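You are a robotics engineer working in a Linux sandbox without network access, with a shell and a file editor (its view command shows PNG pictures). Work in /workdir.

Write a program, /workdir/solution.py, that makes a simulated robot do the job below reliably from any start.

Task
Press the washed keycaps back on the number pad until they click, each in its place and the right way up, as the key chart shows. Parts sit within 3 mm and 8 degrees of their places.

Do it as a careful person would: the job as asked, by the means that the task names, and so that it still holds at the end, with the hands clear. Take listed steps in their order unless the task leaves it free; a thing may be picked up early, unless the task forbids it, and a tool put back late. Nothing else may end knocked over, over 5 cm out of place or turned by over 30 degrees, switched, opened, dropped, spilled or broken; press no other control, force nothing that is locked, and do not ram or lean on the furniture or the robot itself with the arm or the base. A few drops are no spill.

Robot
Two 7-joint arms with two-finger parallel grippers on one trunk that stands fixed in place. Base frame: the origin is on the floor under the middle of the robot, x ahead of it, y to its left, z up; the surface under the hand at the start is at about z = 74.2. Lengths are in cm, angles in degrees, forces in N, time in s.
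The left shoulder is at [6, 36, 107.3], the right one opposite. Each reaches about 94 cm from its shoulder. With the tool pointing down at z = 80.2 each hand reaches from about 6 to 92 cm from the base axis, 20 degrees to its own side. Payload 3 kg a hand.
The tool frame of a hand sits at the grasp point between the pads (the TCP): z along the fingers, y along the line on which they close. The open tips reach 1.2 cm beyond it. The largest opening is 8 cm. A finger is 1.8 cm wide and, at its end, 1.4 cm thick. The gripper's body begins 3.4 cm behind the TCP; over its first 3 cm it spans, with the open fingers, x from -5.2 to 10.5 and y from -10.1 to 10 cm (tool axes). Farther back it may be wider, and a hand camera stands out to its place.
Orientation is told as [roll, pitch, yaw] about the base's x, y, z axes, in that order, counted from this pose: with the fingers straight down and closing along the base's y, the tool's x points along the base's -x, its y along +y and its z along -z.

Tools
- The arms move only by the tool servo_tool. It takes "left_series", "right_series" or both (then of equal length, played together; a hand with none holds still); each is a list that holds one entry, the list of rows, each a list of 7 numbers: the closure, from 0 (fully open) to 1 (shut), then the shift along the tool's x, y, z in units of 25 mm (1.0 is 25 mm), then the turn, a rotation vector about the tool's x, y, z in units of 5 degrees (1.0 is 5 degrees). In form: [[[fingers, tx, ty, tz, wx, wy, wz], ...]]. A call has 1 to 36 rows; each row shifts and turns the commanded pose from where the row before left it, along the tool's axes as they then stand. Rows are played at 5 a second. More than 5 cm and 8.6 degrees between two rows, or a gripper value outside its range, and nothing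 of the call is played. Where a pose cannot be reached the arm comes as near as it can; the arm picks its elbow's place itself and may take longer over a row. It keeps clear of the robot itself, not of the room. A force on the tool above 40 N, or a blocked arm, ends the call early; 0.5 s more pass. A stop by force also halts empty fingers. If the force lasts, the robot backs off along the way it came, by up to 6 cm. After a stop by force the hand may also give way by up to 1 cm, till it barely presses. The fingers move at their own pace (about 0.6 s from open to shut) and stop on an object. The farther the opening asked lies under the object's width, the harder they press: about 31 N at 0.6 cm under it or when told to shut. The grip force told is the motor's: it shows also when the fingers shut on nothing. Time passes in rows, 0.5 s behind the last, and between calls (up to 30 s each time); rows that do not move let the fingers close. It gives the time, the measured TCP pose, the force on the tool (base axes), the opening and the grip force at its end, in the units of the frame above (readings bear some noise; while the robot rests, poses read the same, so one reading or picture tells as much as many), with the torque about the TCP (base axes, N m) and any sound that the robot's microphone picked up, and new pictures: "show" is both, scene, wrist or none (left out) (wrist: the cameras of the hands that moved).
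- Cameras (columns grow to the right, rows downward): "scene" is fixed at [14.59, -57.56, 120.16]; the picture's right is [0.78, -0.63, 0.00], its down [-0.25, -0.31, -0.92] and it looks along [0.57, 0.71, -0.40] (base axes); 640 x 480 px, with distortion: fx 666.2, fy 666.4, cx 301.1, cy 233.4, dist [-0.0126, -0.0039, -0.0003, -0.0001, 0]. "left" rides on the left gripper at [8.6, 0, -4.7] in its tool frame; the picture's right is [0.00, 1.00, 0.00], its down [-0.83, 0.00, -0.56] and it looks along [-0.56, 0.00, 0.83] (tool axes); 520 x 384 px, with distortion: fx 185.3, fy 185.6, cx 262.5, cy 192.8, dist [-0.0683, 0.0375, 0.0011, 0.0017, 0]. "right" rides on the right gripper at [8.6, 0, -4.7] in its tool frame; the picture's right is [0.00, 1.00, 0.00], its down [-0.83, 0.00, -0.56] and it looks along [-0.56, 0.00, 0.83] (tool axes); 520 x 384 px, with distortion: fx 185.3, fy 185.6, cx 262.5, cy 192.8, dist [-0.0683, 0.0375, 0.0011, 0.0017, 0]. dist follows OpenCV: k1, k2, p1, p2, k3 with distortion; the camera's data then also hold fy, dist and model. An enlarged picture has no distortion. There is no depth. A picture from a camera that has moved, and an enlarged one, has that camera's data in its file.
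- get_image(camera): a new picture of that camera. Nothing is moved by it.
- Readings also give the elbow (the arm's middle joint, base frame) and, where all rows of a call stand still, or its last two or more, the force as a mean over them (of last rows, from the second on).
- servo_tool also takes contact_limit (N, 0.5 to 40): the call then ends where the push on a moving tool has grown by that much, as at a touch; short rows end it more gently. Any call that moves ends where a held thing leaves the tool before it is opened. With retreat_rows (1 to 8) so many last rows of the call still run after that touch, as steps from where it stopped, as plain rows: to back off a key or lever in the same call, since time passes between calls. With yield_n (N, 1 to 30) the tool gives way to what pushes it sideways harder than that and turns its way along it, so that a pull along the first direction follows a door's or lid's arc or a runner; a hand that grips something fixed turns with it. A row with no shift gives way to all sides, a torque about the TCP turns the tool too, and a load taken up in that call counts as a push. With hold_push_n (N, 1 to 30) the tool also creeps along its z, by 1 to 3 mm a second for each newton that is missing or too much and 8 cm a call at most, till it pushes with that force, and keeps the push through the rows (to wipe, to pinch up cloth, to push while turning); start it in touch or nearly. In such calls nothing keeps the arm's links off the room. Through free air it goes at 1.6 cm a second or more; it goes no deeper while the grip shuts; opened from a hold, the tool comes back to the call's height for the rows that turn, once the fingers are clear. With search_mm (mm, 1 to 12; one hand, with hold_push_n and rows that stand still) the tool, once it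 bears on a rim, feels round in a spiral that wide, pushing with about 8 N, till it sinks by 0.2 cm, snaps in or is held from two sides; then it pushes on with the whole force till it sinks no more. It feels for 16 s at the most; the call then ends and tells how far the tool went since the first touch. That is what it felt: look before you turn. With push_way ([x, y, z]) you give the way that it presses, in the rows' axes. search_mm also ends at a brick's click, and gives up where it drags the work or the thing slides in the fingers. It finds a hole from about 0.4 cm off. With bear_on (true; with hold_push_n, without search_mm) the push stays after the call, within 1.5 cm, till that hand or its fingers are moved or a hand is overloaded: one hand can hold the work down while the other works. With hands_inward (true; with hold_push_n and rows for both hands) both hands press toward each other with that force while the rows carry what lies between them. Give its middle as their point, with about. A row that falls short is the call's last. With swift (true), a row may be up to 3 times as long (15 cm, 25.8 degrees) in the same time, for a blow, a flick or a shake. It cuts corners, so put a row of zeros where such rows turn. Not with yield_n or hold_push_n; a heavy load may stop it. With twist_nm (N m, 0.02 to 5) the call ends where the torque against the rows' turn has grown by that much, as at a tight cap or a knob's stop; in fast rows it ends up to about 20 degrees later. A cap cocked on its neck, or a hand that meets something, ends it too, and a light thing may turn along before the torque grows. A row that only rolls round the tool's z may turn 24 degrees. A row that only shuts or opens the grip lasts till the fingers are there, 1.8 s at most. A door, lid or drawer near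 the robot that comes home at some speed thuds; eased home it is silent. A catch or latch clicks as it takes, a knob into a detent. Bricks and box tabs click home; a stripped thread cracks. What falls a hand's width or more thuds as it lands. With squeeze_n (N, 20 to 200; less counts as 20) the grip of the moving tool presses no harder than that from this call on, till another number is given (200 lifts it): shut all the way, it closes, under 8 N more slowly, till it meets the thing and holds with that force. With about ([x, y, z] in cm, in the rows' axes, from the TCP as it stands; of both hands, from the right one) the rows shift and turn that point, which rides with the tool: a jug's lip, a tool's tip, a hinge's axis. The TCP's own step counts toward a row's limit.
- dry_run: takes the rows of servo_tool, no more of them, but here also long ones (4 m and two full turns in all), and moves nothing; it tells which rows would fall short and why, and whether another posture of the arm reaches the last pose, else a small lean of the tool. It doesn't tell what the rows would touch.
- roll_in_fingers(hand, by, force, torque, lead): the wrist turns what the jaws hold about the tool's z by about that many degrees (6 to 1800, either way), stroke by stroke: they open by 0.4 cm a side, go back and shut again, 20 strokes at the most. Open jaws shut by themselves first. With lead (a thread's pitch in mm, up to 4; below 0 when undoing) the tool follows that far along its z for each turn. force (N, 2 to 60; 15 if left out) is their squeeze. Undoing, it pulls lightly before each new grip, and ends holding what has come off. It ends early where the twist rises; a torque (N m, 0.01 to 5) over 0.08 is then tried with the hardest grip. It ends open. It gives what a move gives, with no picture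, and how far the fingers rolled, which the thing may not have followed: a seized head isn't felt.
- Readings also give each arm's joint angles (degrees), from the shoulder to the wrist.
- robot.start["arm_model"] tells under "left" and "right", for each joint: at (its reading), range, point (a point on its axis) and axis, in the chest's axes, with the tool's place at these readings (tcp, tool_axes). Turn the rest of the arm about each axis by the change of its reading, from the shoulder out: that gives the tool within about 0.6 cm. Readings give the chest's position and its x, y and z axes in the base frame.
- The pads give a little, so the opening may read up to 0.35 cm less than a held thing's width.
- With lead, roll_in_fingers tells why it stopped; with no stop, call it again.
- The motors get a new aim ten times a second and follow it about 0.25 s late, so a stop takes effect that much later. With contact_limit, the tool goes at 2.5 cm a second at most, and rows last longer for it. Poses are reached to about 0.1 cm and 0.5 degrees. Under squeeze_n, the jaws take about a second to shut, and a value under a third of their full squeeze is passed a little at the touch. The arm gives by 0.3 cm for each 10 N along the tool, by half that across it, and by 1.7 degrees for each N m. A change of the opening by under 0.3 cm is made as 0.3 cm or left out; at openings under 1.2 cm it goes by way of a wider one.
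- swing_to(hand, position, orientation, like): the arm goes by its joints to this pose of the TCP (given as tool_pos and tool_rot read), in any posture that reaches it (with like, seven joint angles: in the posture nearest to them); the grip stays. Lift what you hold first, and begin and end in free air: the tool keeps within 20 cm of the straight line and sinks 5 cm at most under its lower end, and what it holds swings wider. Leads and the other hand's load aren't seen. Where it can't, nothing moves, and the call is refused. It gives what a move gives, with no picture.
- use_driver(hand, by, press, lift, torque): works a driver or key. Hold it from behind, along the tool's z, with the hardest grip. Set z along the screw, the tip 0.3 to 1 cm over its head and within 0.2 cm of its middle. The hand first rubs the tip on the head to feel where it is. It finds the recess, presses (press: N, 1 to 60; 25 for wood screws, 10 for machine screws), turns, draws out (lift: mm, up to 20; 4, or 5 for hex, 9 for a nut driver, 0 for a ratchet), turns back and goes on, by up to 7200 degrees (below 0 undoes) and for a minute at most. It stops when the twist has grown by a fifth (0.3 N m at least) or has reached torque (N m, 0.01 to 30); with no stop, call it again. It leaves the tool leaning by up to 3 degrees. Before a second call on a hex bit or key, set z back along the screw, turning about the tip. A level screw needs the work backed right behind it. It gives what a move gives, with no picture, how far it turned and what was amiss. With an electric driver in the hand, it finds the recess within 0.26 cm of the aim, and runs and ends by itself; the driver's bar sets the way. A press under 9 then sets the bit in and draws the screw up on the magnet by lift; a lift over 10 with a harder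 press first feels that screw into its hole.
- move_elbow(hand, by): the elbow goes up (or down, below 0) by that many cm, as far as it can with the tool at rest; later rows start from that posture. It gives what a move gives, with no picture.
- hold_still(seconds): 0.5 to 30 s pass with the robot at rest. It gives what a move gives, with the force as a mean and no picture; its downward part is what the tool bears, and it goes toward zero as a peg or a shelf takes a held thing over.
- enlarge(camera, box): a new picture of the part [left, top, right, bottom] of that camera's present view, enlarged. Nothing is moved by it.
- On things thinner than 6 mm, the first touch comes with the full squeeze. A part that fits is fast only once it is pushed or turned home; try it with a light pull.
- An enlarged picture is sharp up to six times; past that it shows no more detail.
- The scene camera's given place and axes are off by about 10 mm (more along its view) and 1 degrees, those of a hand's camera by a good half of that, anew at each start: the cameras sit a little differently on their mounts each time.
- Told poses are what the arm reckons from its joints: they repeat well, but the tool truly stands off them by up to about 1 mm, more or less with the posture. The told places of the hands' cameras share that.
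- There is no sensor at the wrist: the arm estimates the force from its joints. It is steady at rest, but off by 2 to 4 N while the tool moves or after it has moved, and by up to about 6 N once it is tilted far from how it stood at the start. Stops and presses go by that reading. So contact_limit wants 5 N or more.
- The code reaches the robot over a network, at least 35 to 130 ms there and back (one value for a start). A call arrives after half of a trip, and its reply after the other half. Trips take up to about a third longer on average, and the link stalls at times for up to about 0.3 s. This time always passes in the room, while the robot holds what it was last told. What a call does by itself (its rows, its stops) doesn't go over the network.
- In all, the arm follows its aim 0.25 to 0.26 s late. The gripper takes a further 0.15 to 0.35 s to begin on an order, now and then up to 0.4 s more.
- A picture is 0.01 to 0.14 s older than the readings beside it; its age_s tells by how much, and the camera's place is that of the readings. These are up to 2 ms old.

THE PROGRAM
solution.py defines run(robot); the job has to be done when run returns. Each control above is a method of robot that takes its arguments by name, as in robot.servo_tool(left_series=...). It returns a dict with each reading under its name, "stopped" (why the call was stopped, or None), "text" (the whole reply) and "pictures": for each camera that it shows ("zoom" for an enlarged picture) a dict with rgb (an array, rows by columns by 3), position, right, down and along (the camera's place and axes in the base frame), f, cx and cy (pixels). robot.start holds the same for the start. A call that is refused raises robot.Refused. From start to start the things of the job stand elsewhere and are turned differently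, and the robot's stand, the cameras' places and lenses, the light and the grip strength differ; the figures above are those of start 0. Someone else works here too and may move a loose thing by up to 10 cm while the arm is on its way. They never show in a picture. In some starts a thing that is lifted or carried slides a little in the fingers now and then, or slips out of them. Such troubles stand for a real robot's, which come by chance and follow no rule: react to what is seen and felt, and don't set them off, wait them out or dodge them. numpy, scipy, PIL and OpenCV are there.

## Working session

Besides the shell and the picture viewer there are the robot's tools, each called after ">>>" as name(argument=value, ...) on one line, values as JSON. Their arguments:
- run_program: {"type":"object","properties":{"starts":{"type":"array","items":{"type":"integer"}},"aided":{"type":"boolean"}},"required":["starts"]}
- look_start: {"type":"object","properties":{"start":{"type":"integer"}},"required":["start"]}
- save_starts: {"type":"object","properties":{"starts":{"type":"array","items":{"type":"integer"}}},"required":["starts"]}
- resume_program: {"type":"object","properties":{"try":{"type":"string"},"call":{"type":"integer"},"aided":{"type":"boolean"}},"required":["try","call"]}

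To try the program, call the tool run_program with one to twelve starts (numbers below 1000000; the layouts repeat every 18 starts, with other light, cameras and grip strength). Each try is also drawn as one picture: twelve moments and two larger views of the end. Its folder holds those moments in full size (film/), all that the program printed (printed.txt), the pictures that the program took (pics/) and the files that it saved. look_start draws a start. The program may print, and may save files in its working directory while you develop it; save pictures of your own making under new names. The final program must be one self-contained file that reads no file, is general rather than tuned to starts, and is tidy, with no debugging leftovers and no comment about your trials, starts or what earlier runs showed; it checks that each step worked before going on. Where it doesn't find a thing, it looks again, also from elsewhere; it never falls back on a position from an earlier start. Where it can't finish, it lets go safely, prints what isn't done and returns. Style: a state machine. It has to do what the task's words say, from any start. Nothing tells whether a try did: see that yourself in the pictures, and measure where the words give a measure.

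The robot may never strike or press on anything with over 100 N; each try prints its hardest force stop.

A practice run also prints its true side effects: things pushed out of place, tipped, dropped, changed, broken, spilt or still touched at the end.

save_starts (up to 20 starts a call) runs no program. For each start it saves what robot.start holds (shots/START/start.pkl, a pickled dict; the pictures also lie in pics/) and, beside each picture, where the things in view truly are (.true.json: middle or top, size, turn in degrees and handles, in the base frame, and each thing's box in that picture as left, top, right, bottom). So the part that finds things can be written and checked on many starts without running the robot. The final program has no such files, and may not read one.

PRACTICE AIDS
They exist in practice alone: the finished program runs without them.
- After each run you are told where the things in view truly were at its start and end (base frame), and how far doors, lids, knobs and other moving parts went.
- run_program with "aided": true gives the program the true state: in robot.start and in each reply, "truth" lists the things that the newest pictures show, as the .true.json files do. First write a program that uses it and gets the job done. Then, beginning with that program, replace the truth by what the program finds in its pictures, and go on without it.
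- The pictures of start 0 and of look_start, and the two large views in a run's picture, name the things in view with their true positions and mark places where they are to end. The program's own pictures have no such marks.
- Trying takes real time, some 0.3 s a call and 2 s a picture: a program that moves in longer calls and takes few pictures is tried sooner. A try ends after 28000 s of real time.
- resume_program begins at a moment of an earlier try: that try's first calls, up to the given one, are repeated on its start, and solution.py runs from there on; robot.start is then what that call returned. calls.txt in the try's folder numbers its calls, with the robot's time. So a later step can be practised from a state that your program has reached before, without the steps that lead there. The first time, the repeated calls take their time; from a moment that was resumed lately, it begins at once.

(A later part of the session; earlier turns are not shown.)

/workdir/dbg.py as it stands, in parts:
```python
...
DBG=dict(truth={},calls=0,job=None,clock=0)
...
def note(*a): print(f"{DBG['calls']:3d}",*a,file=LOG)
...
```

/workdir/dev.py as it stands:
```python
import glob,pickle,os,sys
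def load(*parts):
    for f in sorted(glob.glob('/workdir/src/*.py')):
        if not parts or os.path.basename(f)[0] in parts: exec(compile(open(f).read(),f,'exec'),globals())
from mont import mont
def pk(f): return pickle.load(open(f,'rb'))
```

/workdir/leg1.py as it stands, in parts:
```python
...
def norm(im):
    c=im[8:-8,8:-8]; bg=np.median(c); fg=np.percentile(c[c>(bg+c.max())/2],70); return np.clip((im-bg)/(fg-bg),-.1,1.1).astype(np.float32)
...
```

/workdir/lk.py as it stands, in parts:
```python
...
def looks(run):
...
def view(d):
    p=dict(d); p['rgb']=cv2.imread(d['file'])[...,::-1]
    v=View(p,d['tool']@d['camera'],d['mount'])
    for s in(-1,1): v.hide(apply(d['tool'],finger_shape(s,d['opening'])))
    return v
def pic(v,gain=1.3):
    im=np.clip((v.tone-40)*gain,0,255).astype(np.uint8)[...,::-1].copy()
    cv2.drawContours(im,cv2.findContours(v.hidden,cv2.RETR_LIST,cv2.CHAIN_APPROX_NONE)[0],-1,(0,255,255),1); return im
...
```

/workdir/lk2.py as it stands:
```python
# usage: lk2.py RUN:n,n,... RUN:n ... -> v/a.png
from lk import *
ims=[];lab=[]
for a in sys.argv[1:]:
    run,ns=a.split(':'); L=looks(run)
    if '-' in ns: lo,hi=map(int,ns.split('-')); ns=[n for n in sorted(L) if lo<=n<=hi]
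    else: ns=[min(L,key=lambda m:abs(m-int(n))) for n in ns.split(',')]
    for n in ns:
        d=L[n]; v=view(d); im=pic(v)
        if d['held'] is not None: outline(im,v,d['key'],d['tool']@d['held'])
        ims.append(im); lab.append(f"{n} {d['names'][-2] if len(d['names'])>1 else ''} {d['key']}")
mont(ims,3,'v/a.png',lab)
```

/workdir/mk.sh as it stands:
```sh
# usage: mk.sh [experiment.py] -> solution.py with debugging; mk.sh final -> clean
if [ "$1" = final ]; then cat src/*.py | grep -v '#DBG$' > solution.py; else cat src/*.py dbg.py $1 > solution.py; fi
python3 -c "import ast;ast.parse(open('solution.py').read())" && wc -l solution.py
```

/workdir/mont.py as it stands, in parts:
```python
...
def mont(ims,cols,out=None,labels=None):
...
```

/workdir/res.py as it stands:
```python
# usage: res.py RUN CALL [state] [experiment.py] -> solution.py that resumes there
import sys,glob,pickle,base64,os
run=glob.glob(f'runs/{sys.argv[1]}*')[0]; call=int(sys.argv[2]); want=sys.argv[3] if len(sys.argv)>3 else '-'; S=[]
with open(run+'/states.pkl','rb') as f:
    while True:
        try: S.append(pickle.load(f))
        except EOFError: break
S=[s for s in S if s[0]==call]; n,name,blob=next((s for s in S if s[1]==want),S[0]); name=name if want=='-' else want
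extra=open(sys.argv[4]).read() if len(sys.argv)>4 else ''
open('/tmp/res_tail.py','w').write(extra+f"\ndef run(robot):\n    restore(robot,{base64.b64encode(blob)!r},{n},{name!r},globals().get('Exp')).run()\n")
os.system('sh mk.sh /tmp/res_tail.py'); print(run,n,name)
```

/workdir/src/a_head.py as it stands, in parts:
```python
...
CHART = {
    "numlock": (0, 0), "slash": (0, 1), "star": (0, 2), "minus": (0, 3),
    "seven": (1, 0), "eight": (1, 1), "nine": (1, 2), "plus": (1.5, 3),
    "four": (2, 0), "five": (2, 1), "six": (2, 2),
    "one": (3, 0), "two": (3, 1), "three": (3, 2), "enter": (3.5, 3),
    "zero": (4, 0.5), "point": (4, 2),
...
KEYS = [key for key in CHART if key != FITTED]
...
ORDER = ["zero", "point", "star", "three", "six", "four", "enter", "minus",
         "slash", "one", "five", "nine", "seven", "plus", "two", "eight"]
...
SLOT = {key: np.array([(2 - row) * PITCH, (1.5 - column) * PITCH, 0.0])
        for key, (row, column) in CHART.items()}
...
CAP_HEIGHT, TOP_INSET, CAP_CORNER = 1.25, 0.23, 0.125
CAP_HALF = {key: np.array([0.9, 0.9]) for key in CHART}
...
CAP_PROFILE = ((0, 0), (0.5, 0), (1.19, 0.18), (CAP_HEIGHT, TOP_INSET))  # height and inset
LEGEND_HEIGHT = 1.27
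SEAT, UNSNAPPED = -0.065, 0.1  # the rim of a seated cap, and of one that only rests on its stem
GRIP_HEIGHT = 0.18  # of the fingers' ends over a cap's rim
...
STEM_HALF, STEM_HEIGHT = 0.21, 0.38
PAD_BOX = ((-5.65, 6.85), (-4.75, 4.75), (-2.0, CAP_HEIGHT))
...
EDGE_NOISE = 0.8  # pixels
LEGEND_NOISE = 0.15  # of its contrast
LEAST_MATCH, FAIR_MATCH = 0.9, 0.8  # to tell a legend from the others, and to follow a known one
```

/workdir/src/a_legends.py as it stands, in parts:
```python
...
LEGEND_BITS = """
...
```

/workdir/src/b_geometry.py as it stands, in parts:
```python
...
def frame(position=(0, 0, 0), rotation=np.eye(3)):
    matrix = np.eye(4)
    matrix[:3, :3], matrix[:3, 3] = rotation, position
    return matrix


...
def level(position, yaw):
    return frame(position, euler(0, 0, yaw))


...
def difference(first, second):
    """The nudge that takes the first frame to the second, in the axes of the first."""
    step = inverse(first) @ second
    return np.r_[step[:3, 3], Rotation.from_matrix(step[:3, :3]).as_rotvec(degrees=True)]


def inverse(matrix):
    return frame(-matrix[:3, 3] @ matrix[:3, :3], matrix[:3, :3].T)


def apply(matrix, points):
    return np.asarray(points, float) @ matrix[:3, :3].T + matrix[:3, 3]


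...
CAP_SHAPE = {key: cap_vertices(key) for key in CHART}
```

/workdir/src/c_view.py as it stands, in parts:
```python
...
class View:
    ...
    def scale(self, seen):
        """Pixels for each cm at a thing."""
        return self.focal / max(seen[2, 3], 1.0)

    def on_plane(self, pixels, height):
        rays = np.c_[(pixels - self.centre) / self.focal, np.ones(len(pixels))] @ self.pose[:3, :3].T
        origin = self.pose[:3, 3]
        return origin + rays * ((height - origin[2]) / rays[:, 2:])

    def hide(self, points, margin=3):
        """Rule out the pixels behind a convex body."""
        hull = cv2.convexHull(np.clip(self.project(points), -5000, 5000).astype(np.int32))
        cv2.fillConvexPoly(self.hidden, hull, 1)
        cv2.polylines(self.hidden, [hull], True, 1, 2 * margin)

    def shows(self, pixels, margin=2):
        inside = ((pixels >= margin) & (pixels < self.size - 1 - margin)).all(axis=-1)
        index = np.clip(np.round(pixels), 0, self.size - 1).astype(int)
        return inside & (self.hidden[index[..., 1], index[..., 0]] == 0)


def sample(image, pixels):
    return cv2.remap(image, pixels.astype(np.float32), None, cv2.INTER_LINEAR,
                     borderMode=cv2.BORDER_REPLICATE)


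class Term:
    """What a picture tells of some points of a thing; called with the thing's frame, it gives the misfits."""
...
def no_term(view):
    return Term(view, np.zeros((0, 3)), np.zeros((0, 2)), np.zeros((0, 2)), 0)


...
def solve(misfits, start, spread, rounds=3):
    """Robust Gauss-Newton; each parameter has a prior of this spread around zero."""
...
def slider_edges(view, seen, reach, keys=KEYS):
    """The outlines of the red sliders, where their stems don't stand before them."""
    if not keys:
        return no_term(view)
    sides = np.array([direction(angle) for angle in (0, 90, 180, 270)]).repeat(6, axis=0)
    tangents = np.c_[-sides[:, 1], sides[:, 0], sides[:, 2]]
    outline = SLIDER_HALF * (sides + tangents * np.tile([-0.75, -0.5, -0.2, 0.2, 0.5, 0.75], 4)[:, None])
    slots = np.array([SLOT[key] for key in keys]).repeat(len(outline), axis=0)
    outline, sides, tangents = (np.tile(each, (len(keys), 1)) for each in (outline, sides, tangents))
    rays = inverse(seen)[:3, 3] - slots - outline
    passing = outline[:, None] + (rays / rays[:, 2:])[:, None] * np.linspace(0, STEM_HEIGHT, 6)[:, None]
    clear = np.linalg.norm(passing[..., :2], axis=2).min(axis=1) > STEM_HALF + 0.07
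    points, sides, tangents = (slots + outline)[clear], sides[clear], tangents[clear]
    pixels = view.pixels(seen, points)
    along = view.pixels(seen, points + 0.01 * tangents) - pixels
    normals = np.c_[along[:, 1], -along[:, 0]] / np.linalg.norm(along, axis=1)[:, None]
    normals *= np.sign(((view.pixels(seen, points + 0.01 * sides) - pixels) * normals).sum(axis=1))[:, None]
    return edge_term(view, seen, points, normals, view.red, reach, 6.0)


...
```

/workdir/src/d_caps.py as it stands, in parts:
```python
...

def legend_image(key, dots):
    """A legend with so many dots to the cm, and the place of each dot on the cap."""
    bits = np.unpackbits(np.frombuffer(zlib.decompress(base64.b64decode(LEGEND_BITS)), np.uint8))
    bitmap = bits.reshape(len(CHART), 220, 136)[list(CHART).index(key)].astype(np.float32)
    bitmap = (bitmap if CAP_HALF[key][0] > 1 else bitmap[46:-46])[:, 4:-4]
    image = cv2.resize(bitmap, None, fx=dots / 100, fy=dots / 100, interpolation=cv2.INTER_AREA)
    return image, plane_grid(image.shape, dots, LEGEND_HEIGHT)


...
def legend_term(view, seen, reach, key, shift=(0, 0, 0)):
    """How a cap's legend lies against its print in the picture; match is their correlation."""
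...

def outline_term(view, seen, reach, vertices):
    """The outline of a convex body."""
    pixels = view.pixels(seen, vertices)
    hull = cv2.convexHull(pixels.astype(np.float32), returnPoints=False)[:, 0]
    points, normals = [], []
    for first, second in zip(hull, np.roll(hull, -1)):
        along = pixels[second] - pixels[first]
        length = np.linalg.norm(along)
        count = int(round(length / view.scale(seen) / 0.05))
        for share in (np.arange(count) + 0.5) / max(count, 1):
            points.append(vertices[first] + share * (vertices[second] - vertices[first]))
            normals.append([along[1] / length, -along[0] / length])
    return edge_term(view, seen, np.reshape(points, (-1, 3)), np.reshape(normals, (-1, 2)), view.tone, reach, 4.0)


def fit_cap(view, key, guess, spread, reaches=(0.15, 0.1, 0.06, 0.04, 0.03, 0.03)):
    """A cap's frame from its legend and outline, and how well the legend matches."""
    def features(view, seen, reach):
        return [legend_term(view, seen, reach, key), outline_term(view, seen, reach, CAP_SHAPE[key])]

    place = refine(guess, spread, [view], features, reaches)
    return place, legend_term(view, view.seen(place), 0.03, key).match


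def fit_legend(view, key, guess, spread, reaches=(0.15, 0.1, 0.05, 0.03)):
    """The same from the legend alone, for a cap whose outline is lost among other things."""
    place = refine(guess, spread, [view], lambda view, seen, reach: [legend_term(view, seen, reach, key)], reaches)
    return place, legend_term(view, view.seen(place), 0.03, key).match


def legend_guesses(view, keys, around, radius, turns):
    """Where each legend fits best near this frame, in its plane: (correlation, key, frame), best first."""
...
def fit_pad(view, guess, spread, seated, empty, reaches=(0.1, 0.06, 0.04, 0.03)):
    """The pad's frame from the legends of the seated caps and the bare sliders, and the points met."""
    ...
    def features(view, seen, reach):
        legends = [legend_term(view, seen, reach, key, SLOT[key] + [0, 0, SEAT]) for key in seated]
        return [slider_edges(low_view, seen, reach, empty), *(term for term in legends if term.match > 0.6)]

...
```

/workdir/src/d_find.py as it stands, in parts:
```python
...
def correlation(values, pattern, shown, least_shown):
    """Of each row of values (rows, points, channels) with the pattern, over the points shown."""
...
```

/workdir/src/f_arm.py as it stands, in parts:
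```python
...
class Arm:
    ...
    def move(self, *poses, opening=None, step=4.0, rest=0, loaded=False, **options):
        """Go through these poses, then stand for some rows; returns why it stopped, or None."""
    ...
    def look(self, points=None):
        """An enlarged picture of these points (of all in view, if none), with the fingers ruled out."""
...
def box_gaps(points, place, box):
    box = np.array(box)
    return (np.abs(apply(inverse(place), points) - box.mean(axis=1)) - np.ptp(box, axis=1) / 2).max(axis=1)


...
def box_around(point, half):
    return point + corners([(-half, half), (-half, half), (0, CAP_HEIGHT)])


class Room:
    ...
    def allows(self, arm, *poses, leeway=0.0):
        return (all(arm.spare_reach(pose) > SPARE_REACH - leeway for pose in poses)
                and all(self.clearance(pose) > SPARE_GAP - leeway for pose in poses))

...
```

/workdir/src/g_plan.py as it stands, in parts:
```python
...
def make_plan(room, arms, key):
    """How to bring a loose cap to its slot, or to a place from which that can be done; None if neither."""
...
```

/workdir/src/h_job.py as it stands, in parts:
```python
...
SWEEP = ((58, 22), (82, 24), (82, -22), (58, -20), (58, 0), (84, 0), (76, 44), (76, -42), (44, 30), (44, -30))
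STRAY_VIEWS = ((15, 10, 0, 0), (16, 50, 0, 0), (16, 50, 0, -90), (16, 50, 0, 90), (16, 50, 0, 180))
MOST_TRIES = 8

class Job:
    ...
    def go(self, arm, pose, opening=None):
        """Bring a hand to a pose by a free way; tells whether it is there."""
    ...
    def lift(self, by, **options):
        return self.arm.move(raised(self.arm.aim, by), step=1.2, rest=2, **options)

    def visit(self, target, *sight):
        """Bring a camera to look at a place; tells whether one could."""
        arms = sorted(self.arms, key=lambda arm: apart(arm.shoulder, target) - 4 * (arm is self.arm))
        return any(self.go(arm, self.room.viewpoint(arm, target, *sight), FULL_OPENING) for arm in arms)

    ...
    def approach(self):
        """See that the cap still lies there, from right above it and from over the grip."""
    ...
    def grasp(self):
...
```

```bash
cd /workdir && cat > sl1.py <<'EOF'
from lk import *
R=[];Lg=[]
for run in ('025_start3','025_start6','026_start17','026_start13','026_start14','025_start8'):
    L=looks(run); ns=sorted(L)
    for i,n in enumerate(ns):
        d=L[n]; st=d['names'][-2] if len(d['names'])>1 else ''
        if st not in('carry','align','inspect'): continue
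        j=i
        while j<len(ns) and (L[ns[j]]['names']+['',''])[1]!='inspect': j+=1
        if j>=len(ns) or L[ns[j]]['key']!=d['key']: continue
        di=L[ns[j]]; empty=[k for k in KEYS if k not in d['seated'] and k!=d['key']]
        if 'ref' not in di: di['ref']=fit_pad(view(di),di['pad'],[.05,.05,.05,.05,.05,.1],d['seated'],empty)[0]
        pad=di['ref']; v=view(d)
        if d['held'] is not None: v.hide(apply(d['tool']@d['held'],CAP_SHAPE[d['key']]))
        seen=v.seen(pad); eye=inverse(seen)[:3,3]
        for k in d['seated']:
            t=legend_term(v,seen,.05,k,SLOT[k]+[0,0,SEAT])
            if t.match>.8:
                c,m=fit_legend(v,k,pad@frame(SLOT[k]+[0,0,SEAT]),[.2,.2,0,0,0,3]); e=difference(pad@frame(SLOT[k]+[0,0,SEAT]),c)
                r=SLOT[k]+[0,0,1.2]-eye; u=r[:2]/np.hypot(*r[:2]); Lg.append((('carry','align','inspect').index(st),np.degrees(np.arctan2(np.hypot(*r[:2]),-r[2])),e[:2]@u,KEYS.index(k) if k in KEYS else -1,e[0],e[1]))
        for k in set(CHART)-set(empty): v.hide(apply(pad,CAP_SHAPE[k]+SLOT[k]))
        for k in empty:
            t=slider_edges(v,seen,.1,[k])
            if not len(t.points): continue
            o=t.points-SLOT[k]; side=np.where((np.abs(o[:,:1])>np.abs(o[:,1:2])),np.sign(o)*[1,0,0],np.sign(o)*[0,1,0])
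            found=apply(inverse(pad),v.on_plane(t.pixels,pad[2,3])); out=((found-t.points)*side).sum(1)
            r=t.points-eye; slope=(r*side).sum(1)/-r[:,2]
            R+=[(('carry','align','inspect').index(st),s,x) for s,x in zip(slope,out)]
R=np.array(R);Lg=np.array(Lg)
for lo,hi in zip([-3,-2,-1.5,-1,-.5,0,.5,1,1.5,2],[-2,-1.5,-1,-.5,0,.5,1,1.5,2,3]):
    print(lo,hi,*[f"{np.median(x):6.3f} ±{np.std(x):.2f} n{len(x):5d} |" if len(x) else ' '*21+'|' for x in (R[(R[:,0]==s)&(R[:,1]>=lo)&(R[:,1]<hi),2] for s in range(3))])
for lo in range(0,80,10):
    print(lo,*[f"{np.median(x):6.3f} ±{np.std(x):.2f} n{len(x):5d} |" if len(x) else ' '*21+'|' for x in (Lg[(Lg[:,0]==s)&(Lg[:,1]>=lo)&(Lg[:,1]<lo+10),2] for s in range(3))])
for k in range(-1,16):
    x=Lg[(Lg[:,3]==k)&(Lg[:,0]==2)]
    if len(x): print((KEYS+['numlock'])[k],np.round(np.median(x[:,4:],0),3)*100,end='; ')
EOF
time python3 sl1.py
```

```text
-3 -2  0.044 ±0.00 n    1 |  0.053 ±0.05 n  185 |                      |
-2 -1.5  0.017 ±0.05 n  106 |  0.026 ±0.04 n  273 |                      |
-1.5 -1  0.023 ±0.03 n  960 |  0.030 ±0.03 n  913 |  0.004 ±0.02 n  739 |
-1 -0.5  0.003 ±0.03 n 1045 | -0.004 ±0.03 n 1145 | -0.000 ±0.01 n 1866 |
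-0.5 0 -0.004 ±0.02 n 1462 | -0.009 ±0.02 n 1415 | -0.007 ±0.01 n 3478 |
0 0.5 -0.001 ±0.02 n 1153 | -0.002 ±0.02 n 1208 | -0.001 ±0.01 n 3021 |
0.5 1 -0.004 ±0.02 n  605 | -0.004 ±0.02 n  650 | -0.001 ±0.01 n  691 |
1 1.5 -0.004 ±0.03 n  304 |  0.001 ±0.03 n  245 |  0.002 ±0.01 n  183 |
1.5 2  0.016 ±0.03 n   27 |  0.006 ±0.03 n   61 |                      |
2 3 -0.042 ±0.05 n    8 | -0.016 ±0.04 n   39 |                      |
0                      |                      |                      |
10                      |                      |                      |
20                      |                      |  0.000 ±0.00 n   74 |
30 -0.011 ±0.02 n   64 | -0.006 ±0.02 n   29 |  0.000 ±0.00 n  212 |
40 -0.008 ±0.02 n  150 | -0.001 ±0.02 n  102 |  0.001 ±0.00 n  262 |
50 -0.005 ±0.02 n  111 |  0.002 ±0.02 n  135 | -0.001 ±0.00 n   29 |
60  0.000 ±0.03 n   21 |  0.000 ±0.02 n   51 |                      |
70                      |                      |                      |
numlock [-0.3 -0.3]; slash [ 0.2  0.3]; star [ 0.1  0.2]; minus [ 0.1  0.2]; seven [-0.1  0.3]; nine [ 0.3  0. ]; plus [-0.3  0.3]; four [ 0.2  0.1]; five [ 0.1  0.3]; six [-0.1 -0.1]; one [ 0.1  0. ]; two [-0.5 -0.2]; three [-0.1 -0.5]; enter [-0.4  0.4]; zero [ 0.  -0.1]; point [-0.   0.2]; 
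real	0m29.269s
user	0m28.278s
sys	0m0.574s
```

```bash
cd /workdir && python3 - <<'EOF'
def sub(f,a,b,n=1):
    s=open(f).read(); assert s.count(a)>=1,(f,a); open(f,'w').write(s.replace(a,b) if n==0 else s.replace(a,b,n))
sub('src/c_view.py','''    clear = np.linalg.norm(passing[..., :2], axis=2).min(axis=1) > STEM_HALF + 0.07
''','''    clear = np.linalg.norm(passing[..., :2], axis=2).min(axis=1) > STEM_HALF + 0.07
    clear &= np.abs((rays * sides).sum(axis=1) / rays[:, 2] + 0.4) < 1.4
''')
sub('src/c_view.py','''where their stems don't stand before them."""''','''where they aren't hidden by their stems or seen at a flat angle."""''')
EOF
cp /dev/null /tmp/x; cat > ed.py <<'EOF'
def sub(f,a,b,n=1):
    f=f if '/' in f else __import__('glob').glob(f'/workdir/src/{f}*.py')[0]
    s=open(f).read(); assert s.count(a)>=1,(f,a); open(f,'w').write(s.replace(a,b) if n==0 else s.replace(a,b,n))
def cut(f,a,b,new):
    f=f if '/' in f else __import__('glob').glob(f'/workdir/src/{f}*.py')[0]
    s=open(f).read(); i=s.index(a); j=s.index(b,i) if b else len(s); open(f,'w').write(s[:i]+new+s[j:])
EOF
grep -E "hold 0\.([0-8]|9[0-3])" runs/02[56]*/log.txt | cut -c6-60; python3 lk2.py 026_start10:223 $(grep -E "hold 0\.(9[0-3])" runs/02[56]*/log.txt | head -5 | sed 's/runs.//; s/.log.txt: */:/' | awk '{print $1}')
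```

```text
025_start6/log.txt:302   hold 0.93 [-0.   -0.03  0.07 -
025_start6/log.txt:425   hold 0.93 [-0.   -0.02  0.11  
025_start7/log.txt:294   hold 0.93 [-0.   -0.    0.01 -
025_start8/log.txt:107   hold 0.93 [ 0.02 -0.    0.12  
025_start8/log.txt:156   hold 0.93 [ 0.   -0.    0.    
025_start8/log.txt:412   hold 0.92 [ 0.    0.    0.    
025_start8/log.txt:433   hold 0.91 [ 0.   -0.01 -0.   -
025_start8/log.txt:435   hold 0.93 [-0.   -0.    0.   -
026_start10/log.txt:223   hold 0.88 [-0.   -0.02 -0.   
026_start14/log.txt:106   hold 0.92 [ 0.03  0.    0.05 
026_start14/log.txt:166   hold 0.93 [ 0.    0.   -0.01 
026_start14/log.txt:237   hold 0.47 [ 0.    0.04  0.07 
026_start17/log.txt:375   hold 0.93 [ 0.   -0.01  0.07 
```

View /workdir/v/a.png

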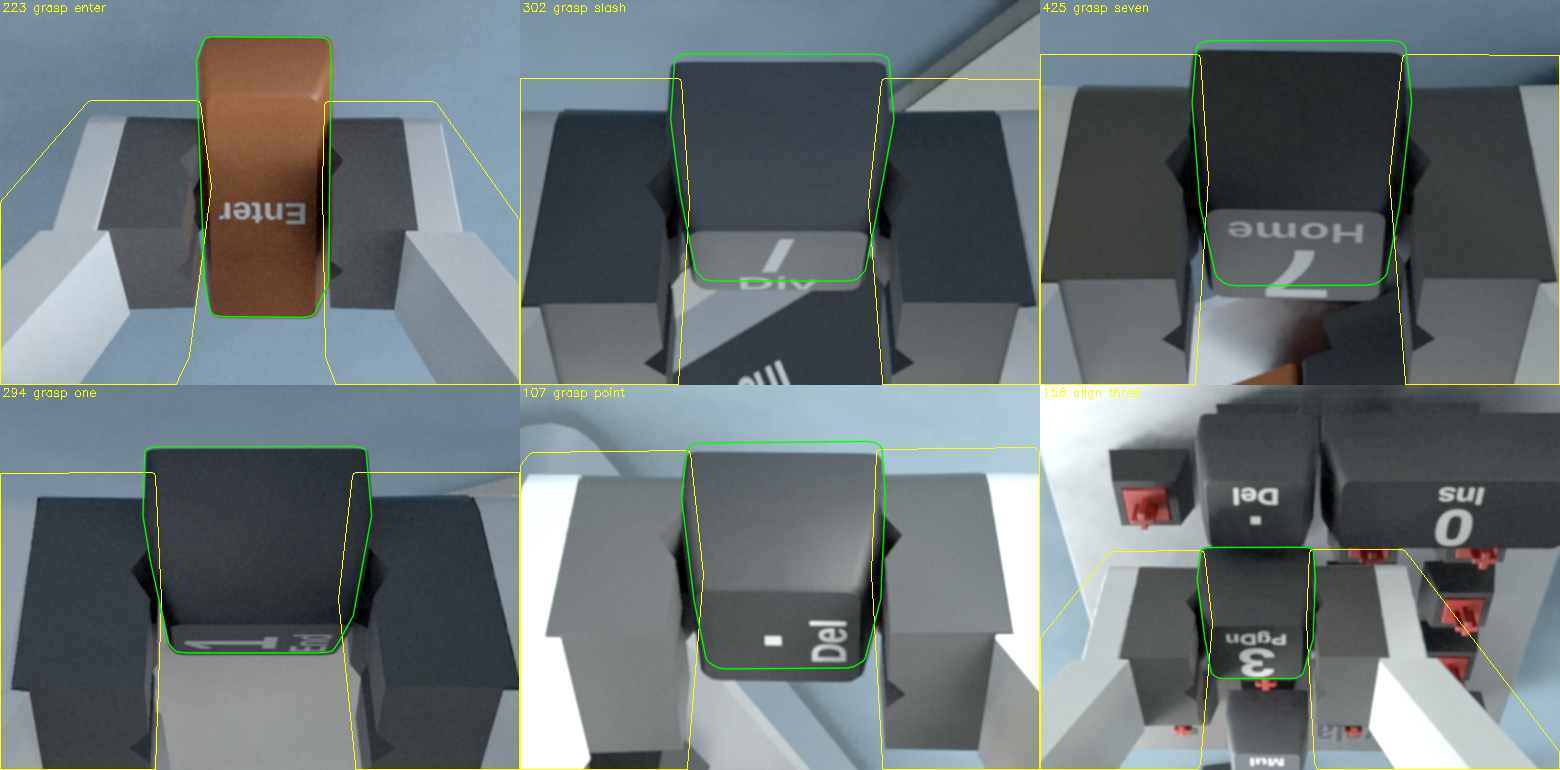

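```bash
cd /workdir && python3 - <<'EOF'
from ed import *
cut('h','STRAY_VIEWS =','MOST_TRIES','STRAY_VIEWS = ((16, 15, 0, 0), *((16, 50, 0, yaw) for yaw in (0, 72, 144, -72, -144)))\n')
EOF
cat > x4.py <<'EOF'
# dataset: drop caps askew on the pad and the table, then take the views
class Exp(Job):
    def run(self):
        rng=np.random.default_rng(SEED); room=self.room; n=0
        for key in ORDER[::-1]:
            if key not in room.loose or n>=len(DROPS): continue
            plan=make_plan(room,self.arms,key)
            if plan is None or plan.rest is not None: continue
            self.plan=plan; self.held=None
            if self.approach()!=self.grasp or self.grasp()!=self.carry: continue
            arm=self.arm; at,pitch=DROPS[n]; n+=1
            at=apply(arm.pad,[*at,0])
            for _ in range(50):
                pose=np.r_[at[:2],room.table+5.8,0,pitch,rng.uniform(-100,100)]
                if room.allows(arm,pose): break
            self.go(arm,pose); arm.move(opening=arm.opening+1,rest=4); self.held=None; self.lift(3,opening=8)
            on_pad=box_gaps(at[None]-[0,0,1],room.pad,PAD_BOX)[0]<0
            target=np.r_[at[:2],room.table+1+2*on_pad]; note('!! dropped',key,target)
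            for sight in STRAY_VIEWS:
                if self.visit(target,*sight): self.arm.look(box_around(target,4))
            note('!! truth',DBG['truth'].get(key))
SEED=1
DROPS=[((-9,0),45),((-1,-10),50),((0,.5),30),((2,-1),45),((-2.5,1),45),((-9,6),40),((3,2),10),((1,2.5),45)]
EOF
grep "> choose" runs/026_start17/log.txt | head -9 | tr '\n' ';'; python3 res.py 026_start17 $(grep "> choose four" runs/026_start17/log.txt | tail -1 | awk '{print $1}') choose x4.py
```

```text
 72 > choose None t=95; 95 > choose zero t=133;119 > choose point t=170;142 > choose star t=206;165 > choose three t=247;188 > choose six t=281;211 > choose four t=316;235 > choose enter t=354;259 > choose minus t=394;1482 solution.py
runs/026_start17 211 choose
```

>>> resume_program(try="026_start17", call=211, aided=true)

```text
start 17: the program ran to its end; ended at 786 s after 213 calls; force stops 0; side effects: none; picture: runs/029_start17/film.png
truly, at the start (base frame, cm): slash keycap middle [75.0, 10.9, 74.8], turned 99.0 degrees; star keycap middle [69.8, 19.3, 74.8], turned 148.0 degrees; minus keycap middle [66.5, 13.4, 74.8], turned -113.0 degrees; seven keycap middle [55.6, -4.5, 74.8], turned 66.0 degrees; eight keycap middle [74.6, 22.4, 74.8], turned 126.0 degrees; nine keycap middle [61.0, -33.4, 74.8], turned -168.0 degrees; plus keycap middle [75.8, 16.2, 74.8], turned 68.0 degrees; four keycap middle [67.3, 23.4, 74.8], turned 61.0 degrees; five keycap middle [62.7, 11.7, 74.8], turned 101.0 degrees; six keycap middle [68.1, -18.6, 74.8], turned 161.0 degrees; one keycap middle [79.7, -6.4, 74.8], turned 127.0 degrees; two keycap middle [60.5, 23.4, 74.8], turned 107.0 degrees; three keycap middle [65.2, -23.2, 74.8], turned -81.0 degrees; enter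 keycap middle [75.0, -20.4, 74.8], turned 6.0 degrees; zero keycap middle [54.9, -10.5, 74.8], turned 34.0 degrees; point keycap middle [71.2, -12.7, 74.8], turned 76.0 degrees
truly, at the end (base frame, cm): slash keycap middle [57.7, 9.3, 74.8], turned 165.0 degrees; star keycap middle [71.7, 2.0, 76.8], turned 92.0 degrees; minus keycap middle [70.2, 4.9, 77.0], turned -81.0 degrees; seven keycap middle [70.3, -0.8, 76.4], turned -9.0 degrees; eight keycap middle [57.4, 3.2, 74.8], turned 83.0 degrees; nine keycap middle [65.5, 5.9, 77.4], turned -25.0 degrees; plus keycap middle [67.5, 3.7, 77.2], turned 90.0 degrees; four keycap middle [67.9, 5.9, 76.8], turned 90.0 degrees; five keycap middle [62.7, 11.7, 74.8], turned 101.0 degrees; six keycap middle [67.9, 2.0, 76.8], turned 90.0 degrees; one keycap middle [79.7, -6.4, 74.8], turned 127.0 degrees; two keycap middle [64.3, -6.5, 74.8], turned -60.0 degrees; three keycap middle [66.0, 2.0, 76.8], turned 90.0 degrees; enter keycap middle [70.5, 7.2, 77.4], turned -133.0 degrees; zero keycap middle [64.1, 4.9, 76.8], turned 90.0 degrees; point keycap middle [64.1, 2.0, 76.8], turned 90.0 degrees
```

```bash
cd /workdir && grep '!!' runs/029*/log.txt | cut -c1-210; cat > m1.py <<'EOF'
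from lk import *
L=looks(sys.argv[1]); ns=[n for n in sorted(L) if L[n]['names']==['run']]
groups={}
for n in ns: groups.setdefault(L[n]['key'],[]).append(n)
print(groups)
ims=[];lab=[]
for k,g in groups.items():
    for n in (g+g)[:6]: ims.append(cv2.resize(pic(view(L[n])),(300,222),interpolation=cv2.INTER_AREA)); lab.append(f'{n} {k}')
mont(ims,6,'v/a.png',lab)
EOF
cat mont.py; python3 m1.py 029
```

```text
223 !! dropped eight [ 58.95   2.98  75.28]
237 !! truth {'name': 'eight keycap', 'centre': [57.4, 3.2, 74.8], 'size': [1.8, 1.8, 1.2], 'yaw': 83.0, 'tilt': 0, 'foot_top_z': [74.2, 75.4]}
249 !! dropped two [66.97 -7.01 75.28]
263 !! truth {'name': 'two keycap', 'centre': [64.3, -6.5, 74.8], 'size': [1.8, 1.8, 1.2], 'yaw': -60.0, 'tilt': 180, 'foot_top_z': [74.2, 75.5]}
275 !! dropped plus [ 67.95   3.49  77.28]
289 !! truth {'name': 'plus keycap', 'centre': [67.6, 3.7, 77.2], 'size': [1.8, 3.7, 1.2], 'yaw': 89.0, 'tilt': 29, 'foot_top_z': [76.1, 78.2]}
301 !! dropped seven [ 69.95   2.    77.28]
316 !! truth {'name': 'seven keycap', 'centre': [70.3, -0.8, 76.4], 'size': [1.8, 1.8, 1.2], 'yaw': -9.0, 'tilt': 104, 'foot_top_z': [75.4, 77.5]}
329 !! dropped nine [ 65.4    4.01  77.28]
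344 !! truth {'name': 'nine keycap', 'centre': [65.5, 5.9, 77.4], 'size': [1.8, 1.8, 1.2], 'yaw': -25.0, 'tilt': 75, 'foot_top_z': [76.3, 78.5]}
356 !! dropped slash [ 58.94   8.98  75.28]
370 !! truth {'name': 'slash keycap', 'centre': [57.7, 9.3, 74.8], 'size': [1.8, 1.8, 1.2], 'yaw': 165.0, 'tilt': 0, 'foot_top_z': [74.2, 75.4]}
382 !! dropped minus [ 70.95   5.    77.28]
396 !! truth {'name': 'minus keycap', 'centre': [70.1, 4.9, 77.0], 'size': [1.8, 1.8, 1.2], 'yaw': -77.0, 'tilt': 97, 'foot_top_z': [75.7, 78.4]}
409 !! dropped enter [ 68.91   5.49  77.28]
424 !! truth {'name': 'enter keycap', 'centre': [70.5, 7.2, 77.4], 'size': [1.8, 3.7, 1.2], 'yaw': -133.0, 'tilt': 118, 'foot_top_z': [75.4, 79.5]}
import sys,cv2,numpy as np
def mont(ims,cols,out=None,labels=None):
    h=max(i.shape[0] for i in ims); w=max(i.shape[1] for i in ims)
    rows=(len(ims)+cols-1)//cols
    M=np.zeros((rows*h,cols*w,3),np.uint8)
    for k,i in enumerate(ims):
        if i.ndim==2: i=cv2.cvtColor(i,cv2.COLOR_GRAY2BGR)
        y,x=k//cols*h,k%cols*w
        M[y:y+i.shape[0],x:x+i.shape[1]]=i
        if labels: cv2.putText(M,str(labels[k]),(x+2,y+11),0,0.4,(0,255,255),1)
    if out: cv2.imwrite(out,M)
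    return M
if __name__=='__main__':
    mont([cv2.imread(f) for f in sys.argv[3:]],int(sys.argv[2]),sys.argv[1],[f.split('/')[-1] for f in sys.argv[3:]])
{'eight': [225, 227, 229, 232, 234, 237], 'two': [252, 254, 256, 258, 260, 263], 'plus': [277, 279, 281, 284, 286, 289], 'seven': [303, 305, 307, 311, 313, 316], 'nine': [332, 334, 336, 339, 342, 344], 'slash': [358, 360, 362, 365, 368, 370], 'minus': [384, 386, 388, 391, 394, 396], 'enter': [412, 414, 416, 419, 422, 424]}
```

View /workdir/v/a.png

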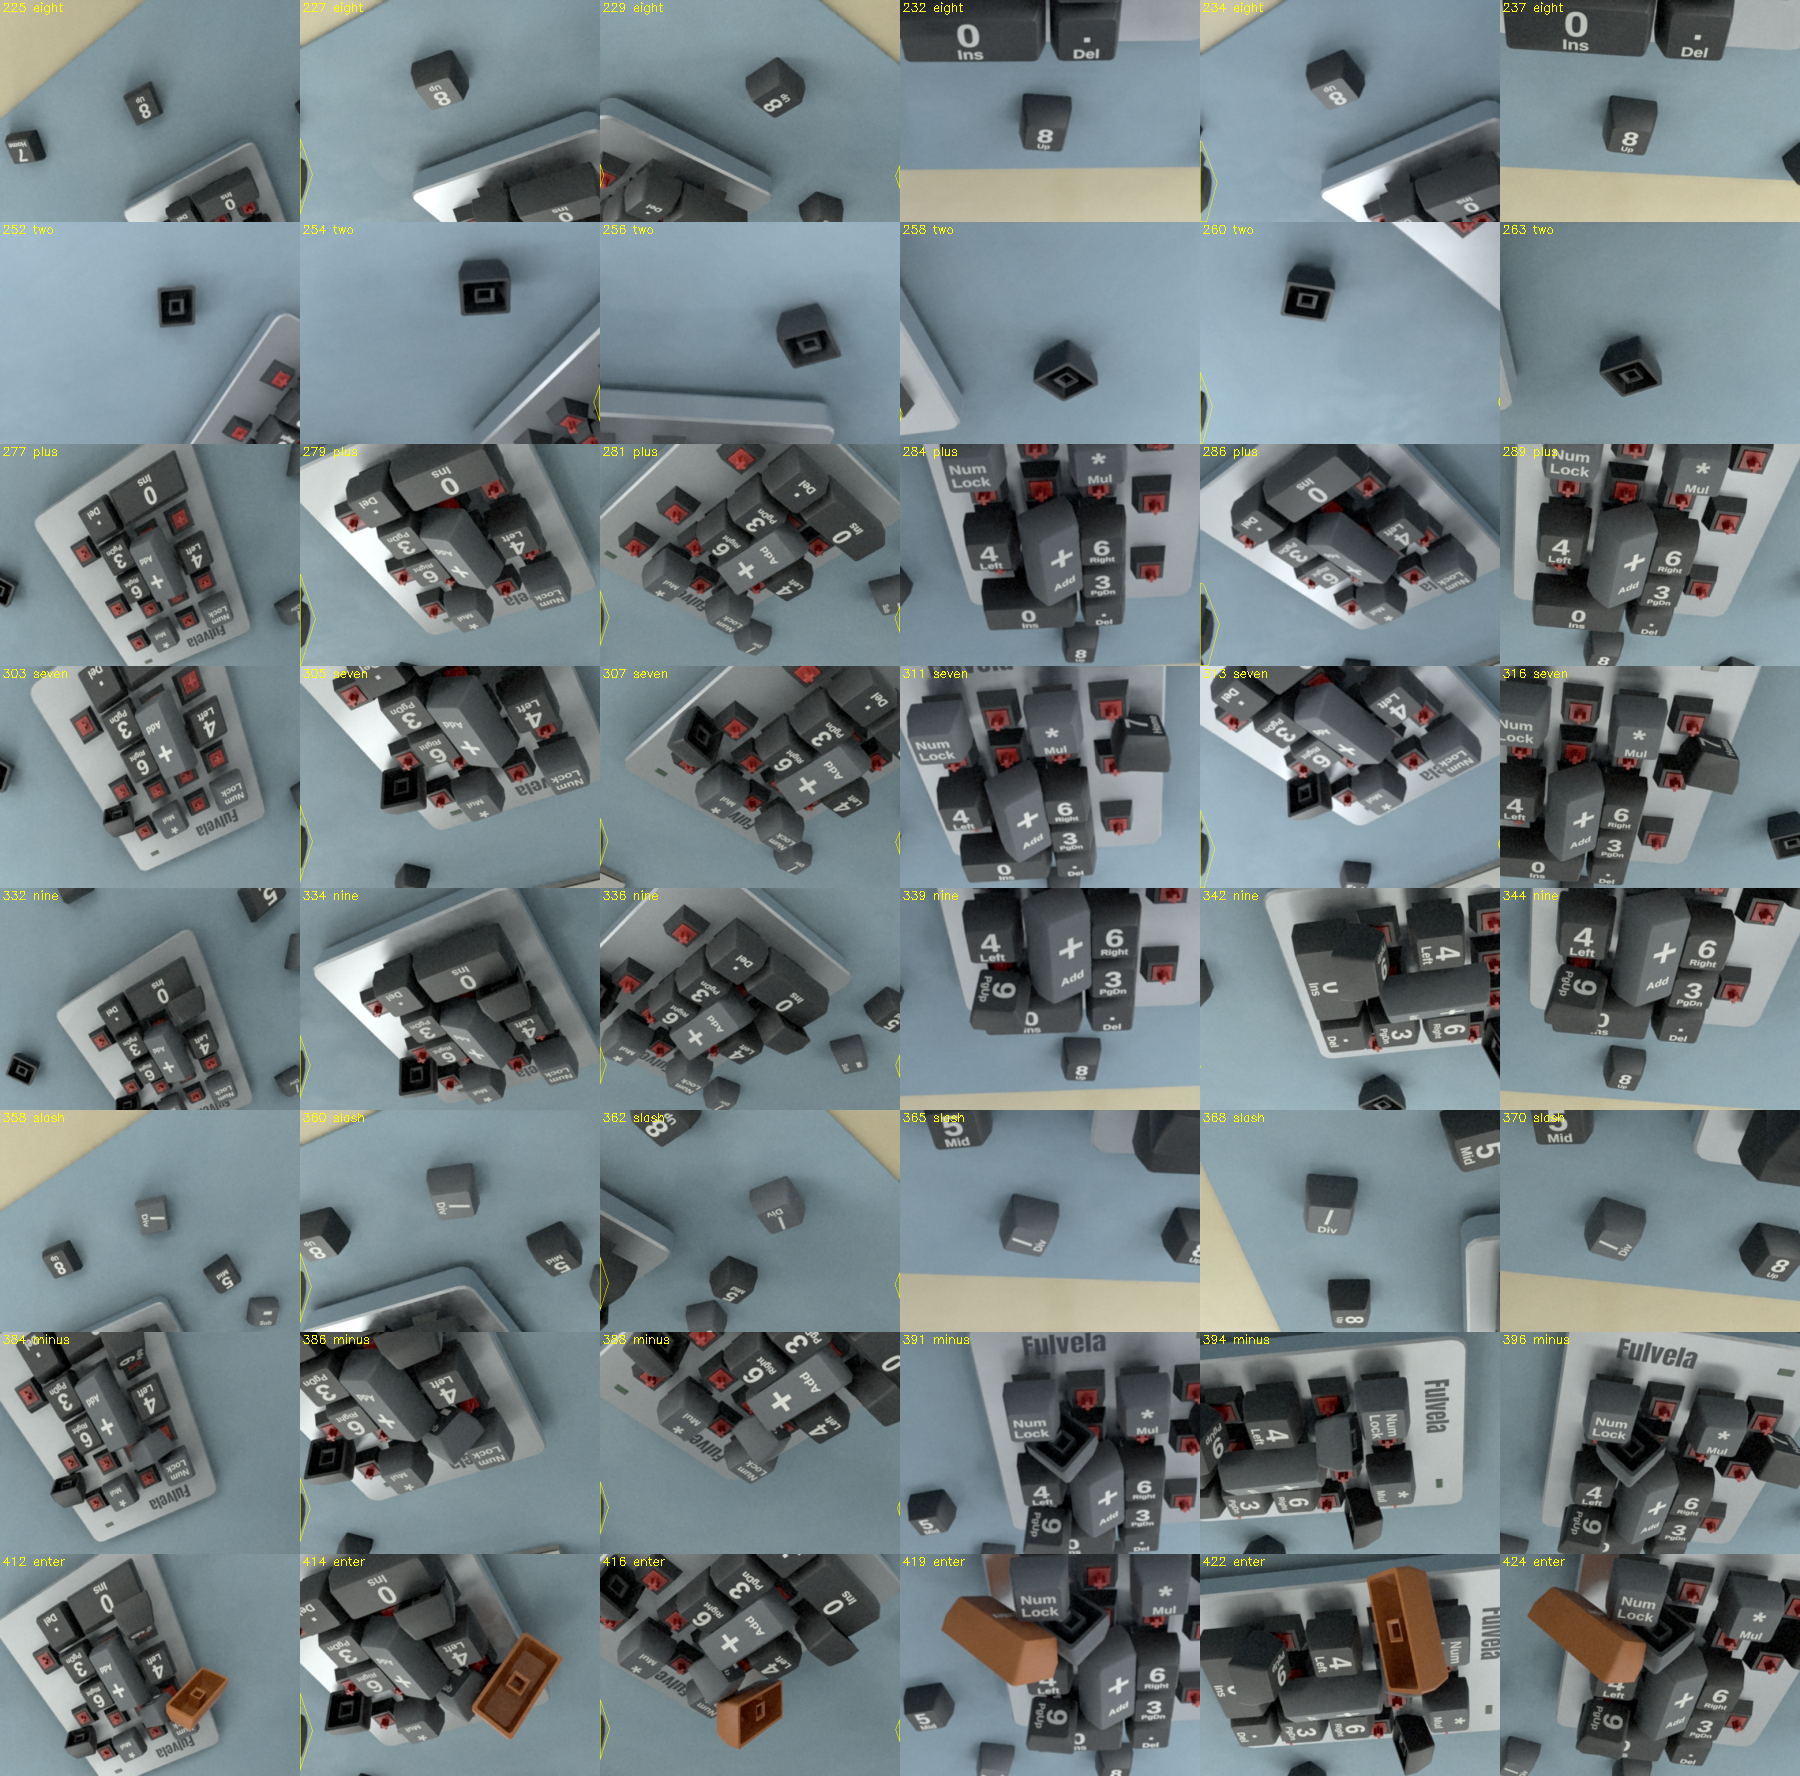

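```bash
cd /workdir && cp -r src src_v1 && python3 - <<'EOF'
from ed import *
cut('d_caps','def legend_image','def outline_term','''# A flat side of a cap: its picture, the place of each dot, its half size, and 1 for the top or -1 for the underside.
Face = namedtuple("Face", "image points half side")
FACE_DOTS, COARSE_DOTS = 50, 25  # to the cm


def plane_grid(shape, dots, height):
    """Points of a level plane in rows that run to the right, the first row foremost."""
    x, y = np.meshgrid(*(((count - 1) / 2 - np.arange(count)) / dots for count in shape), indexing="ij")
    return np.dstack([x, y, np.full(x.shape, height)])


def legend_image(key, dots):
    bits = np.unpackbits(np.frombuffer(zlib.decompress(base64.b64decode(LEGEND_BITS)), np.uint8))
    bitmap = bits.reshape(len(CHART), 220, 136)[list(CHART).index(key)].astype(np.float32)
    bitmap = (bitmap if CAP_HALF[key][0] > 1 else bitmap[46:-46])[:, 4:-4]
    return cv2.resize(bitmap, None, fx=dots / 100, fy=dots / 100, interpolation=cv2.INTER_AREA)


def legend_face(key):
    image = legend_image(key, FACE_DOTS)
    return Face(image, plane_grid(image.shape, FACE_DOTS, LEGEND_HEIGHT), CAP_HALF[key] - TOP_INSET - 0.02, 1)


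def under_face(key):
    """The rim and the socket, which are lighter than the hollow."""
    points = plane_grid(np.round(2 * CAP_HALF[key] * FACE_DOTS).astype(int), FACE_DOTS, 0.0)
    aside = np.abs(points[..., :2])
    image = (aside > CAP_HALF[key] - CAP_WALL).any(axis=2) | (np.abs(aside.max(axis=2) - SOCKET_HALF) < 0.055)
    return Face(image.astype(np.float32), points, CAP_HALF[key] - 0.02, -1)


LEGENDS = {key: legend_face(key) for key in CHART}
UNDERSIDES = {key: under_face(key) for key in CHART}
COARSE_LEGENDS = {key: cv2.GaussianBlur(legend_image(key, COARSE_DOTS), (0, 0), 1.0) for key in CHART}


def unshaded(image, shown, blur):
    """An image less its broad light and shade."""
    weight = shown.astype(np.float32)
    broad, share = (cv2.stackBlur(each, (4 * int(blur) + 1,) * 2) for each in (image * weight, weight))
    return image - broad / (share + 1e-3)


def face_term(view, seen, reach, face, shift=(0, 0, 0)):
    """How a face of a cap lies against its look in the picture; match is their correlation."""
    points = face.points + shift
    sight = inverse(seen)[:3, 3] - points
    if face.side * sight[0, 0, 2] < 0.15 * np.linalg.norm(sight[0, 0]):
        return no_term(view)
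    pixels = view.pixels(seen, points)
    blurred_with = face.points - 0.04 * sight / np.abs(sight[..., 2:])
    shown = view.shows(pixels) & (np.abs(blurred_with[..., :2]) < face.half).all(axis=2)
    if shown.mean() < 0.5:
        return no_term(view)
    blur = max(reach * FACE_DOTS / 2.5, 0.8)
    pattern = cv2.GaussianBlur(face.image, (0, 0), np.hypot(blur, FACE_DOTS / view.scale(seen)))
    near = shown & (ndimage.maximum_filter(pattern, 9) > 0.1)
    slope = np.stack(np.gradient(pattern), axis=2)
    image, pattern = (unshaded(each, shown, 8 + 3 * blur)
                      for each in (cv2.GaussianBlur(sample(view.grey, pixels), (0, 0), blur), pattern))
    if near.sum() < 50 or image[near].std() < 0.3:
        return no_term(view)
    match = float(np.corrcoef(image[near], pattern[near])[0, 1])
    image = (image - image[near].mean()) / image[near].std() * pattern[near].std() + pattern[near].mean()
    used = near & (np.linalg.norm(slope, axis=2) > 0.06 / blur)
    used[1::2], used[:, 1::2] = False, False
    stretch = np.stack(np.gradient(pixels, axis=(0, 1)), axis=2)[used]
    slope = np.linalg.solve(stretch, slope[used][..., None])[..., 0]
    found = pixels[used] - slope * ((image - pattern)[used] / (slope ** 2).sum(axis=1))[:, None]
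    return Term(view, points[used], slope / FACE_NOISE, found, int(used.sum()), match)


''')
sub('d_caps','legend_term(view, seen, reach, key, SLOT[key] + [0, 0, SEAT])','face_term(view, seen, reach, LEGENDS[key], SLOT[key] + [0, 0, SEAT])')
sub('d_caps','legend_term(view, seen, reach, key)','face_term(view, seen, reach, LEGENDS[key])',0)
sub('d_caps','legend_term(view, view.seen(place), 0.03, key)','face_term(view, view.seen(place), 0.03, LEGENDS[key])',0)
sub('a_head','LEGEND_NOISE','FACE_NOISE')
sub('a_head','LEGEND_HEIGHT = 1.27','LEGEND_HEIGHT = 1.27\nCAP_WALL, SOCKET_HALF = 0.16, 0.29')
EOF
cat > hold3.py <<'EOF'
from lk import *
import types
old=types.ModuleType('old'); [exec(open(f).read(),old.__dict__) for f in sorted(glob.glob('src_v1/[a-d]*.py'))]
R=[];W=[]
for run in ('026_start14','025_start8','026_start10'):
    L=looks(run)
    for n,d in L.items():
        if d['held'] is not None and (len(R)<60 or d['key']=='enter'):
            v=view(d); key=d['key']; e=d['tool']@d['held']; sp=[0,.1,.2,3,0,2] if abs(d['held'][1,1])>.7 else [.1,0,.2,0,3,2]; o=[]
            for F in (old.fit_legend,fit_legend):
                fits=[F(v,key,e@frame([0,0,r]),sp,(.3,.2,.15,.1,.05,.03)) for r in(-.15,0,.15)]; o.append(F(v,key,max(fits,key=lambda f:f[1])[0],sp))
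            R.append([o[0][1],o[1][1],*difference(o[0][0],o[1][0])])
            if min(o[0][1],o[1][1])<.9: print(run,n,key,np.array(R[-1]))
        if d['names'][0]=='read_at' and len(W)<25 and 'scan' in d['names']:
            v=view(d); c=v.on_plane(v.size[None]/2,d['table']+.6)[0]; c[2]=d['table']; g=legend_guesses(v,KEYS,level(c,0),1.5,range(0,360,8))[:4]
            W.append([sorted(F(v,k,gg,[.3,.3,.3,3,3,5])[1] for s,k,gg in g)[:-3:-1] for F in (old.fit_cap,fit_cap)])
R=np.array(R); print(np.percentile(R[:,:2],[0,10,50],axis=0).T, np.abs(R[:,2:]).mean(0)*100); print(np.array(W).reshape(-1,4).T)
EOF
python3 -c "import cv2;print(cv2.__version__)"; time python3 hold3.py
```

```text
4.12.0
026_start14 111 point [ 0.  0.  0.  0.  0.  0.  0.  0.]
026_start14 237 enter [ 0.47  0.87  0.   -0.05 -0.   -2.84 -0.03  2.71]
026_start14 242 enter [ 0.  0.  0.  0.  0.  0.  0.  0.]
026_start14 304 slash [ 0.18  0.24 -0.12  0.01 -0.24 -0.06 -0.53 -4.77]
026_start14 341 one [ 0.  0.  0.  0.  0.  0.  0.  0.]
026_start14 403 nine [ 0.  0.  0.  0.  0.  0.  0.  0.]
026_start14 505 eight [ 0.  0.  0.  0.  0.  0.  0.  0.]
026_start10 223 enter [ 0.88  0.96 -0.    0.03  0.    1.37  0.    0.82]
026_start10 229 enter [ 0.  0.  0.  0.  0.  0.  0.  0.]
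[[ 0.    0.41  0.99]
 [ 0.    0.75  0.99]] [  0.23   0.18   0.37   8.27   2.62  16.6 ]
[[ 1.    1.    1.    1.    1.    1.    1.    1.    1.    0.99  0.99  1.    0.99  0.99  1.    1.    1.    1.    1.    1.    0.99  0.99  0.99  1.    1.  ]
 [ 0.75  0.7   0.65  0.68  0.53  0.55  0.63  0.63  0.81  0.82  0.68  0.83  0.62  0.6   0.79  0.81  0.51  0.79  0.7   0.6   0.74  0.68  0.59  0.6   0.82]
 [ 1.    1.    1.    1.    1.    1.    0.99  1.    1.    0.99  0.99  0.99  0.99  0.99  1.    1.    1.    1.    0.99  1.    1.    0.99  0.99  1.    1.  ]
 [ 0.7   0.67  0.58  0.6   0.42  0.43  0.56  0.58  0.76  0.78  0.63  0.81  0.56  0.52  0.74  0.77  0.49  0.74  0.63  0.49  0.71  0.59  0.48  0.54  0.77]]
real	0m22.548s
user	0m22.775s
sys	0m0.615s
```

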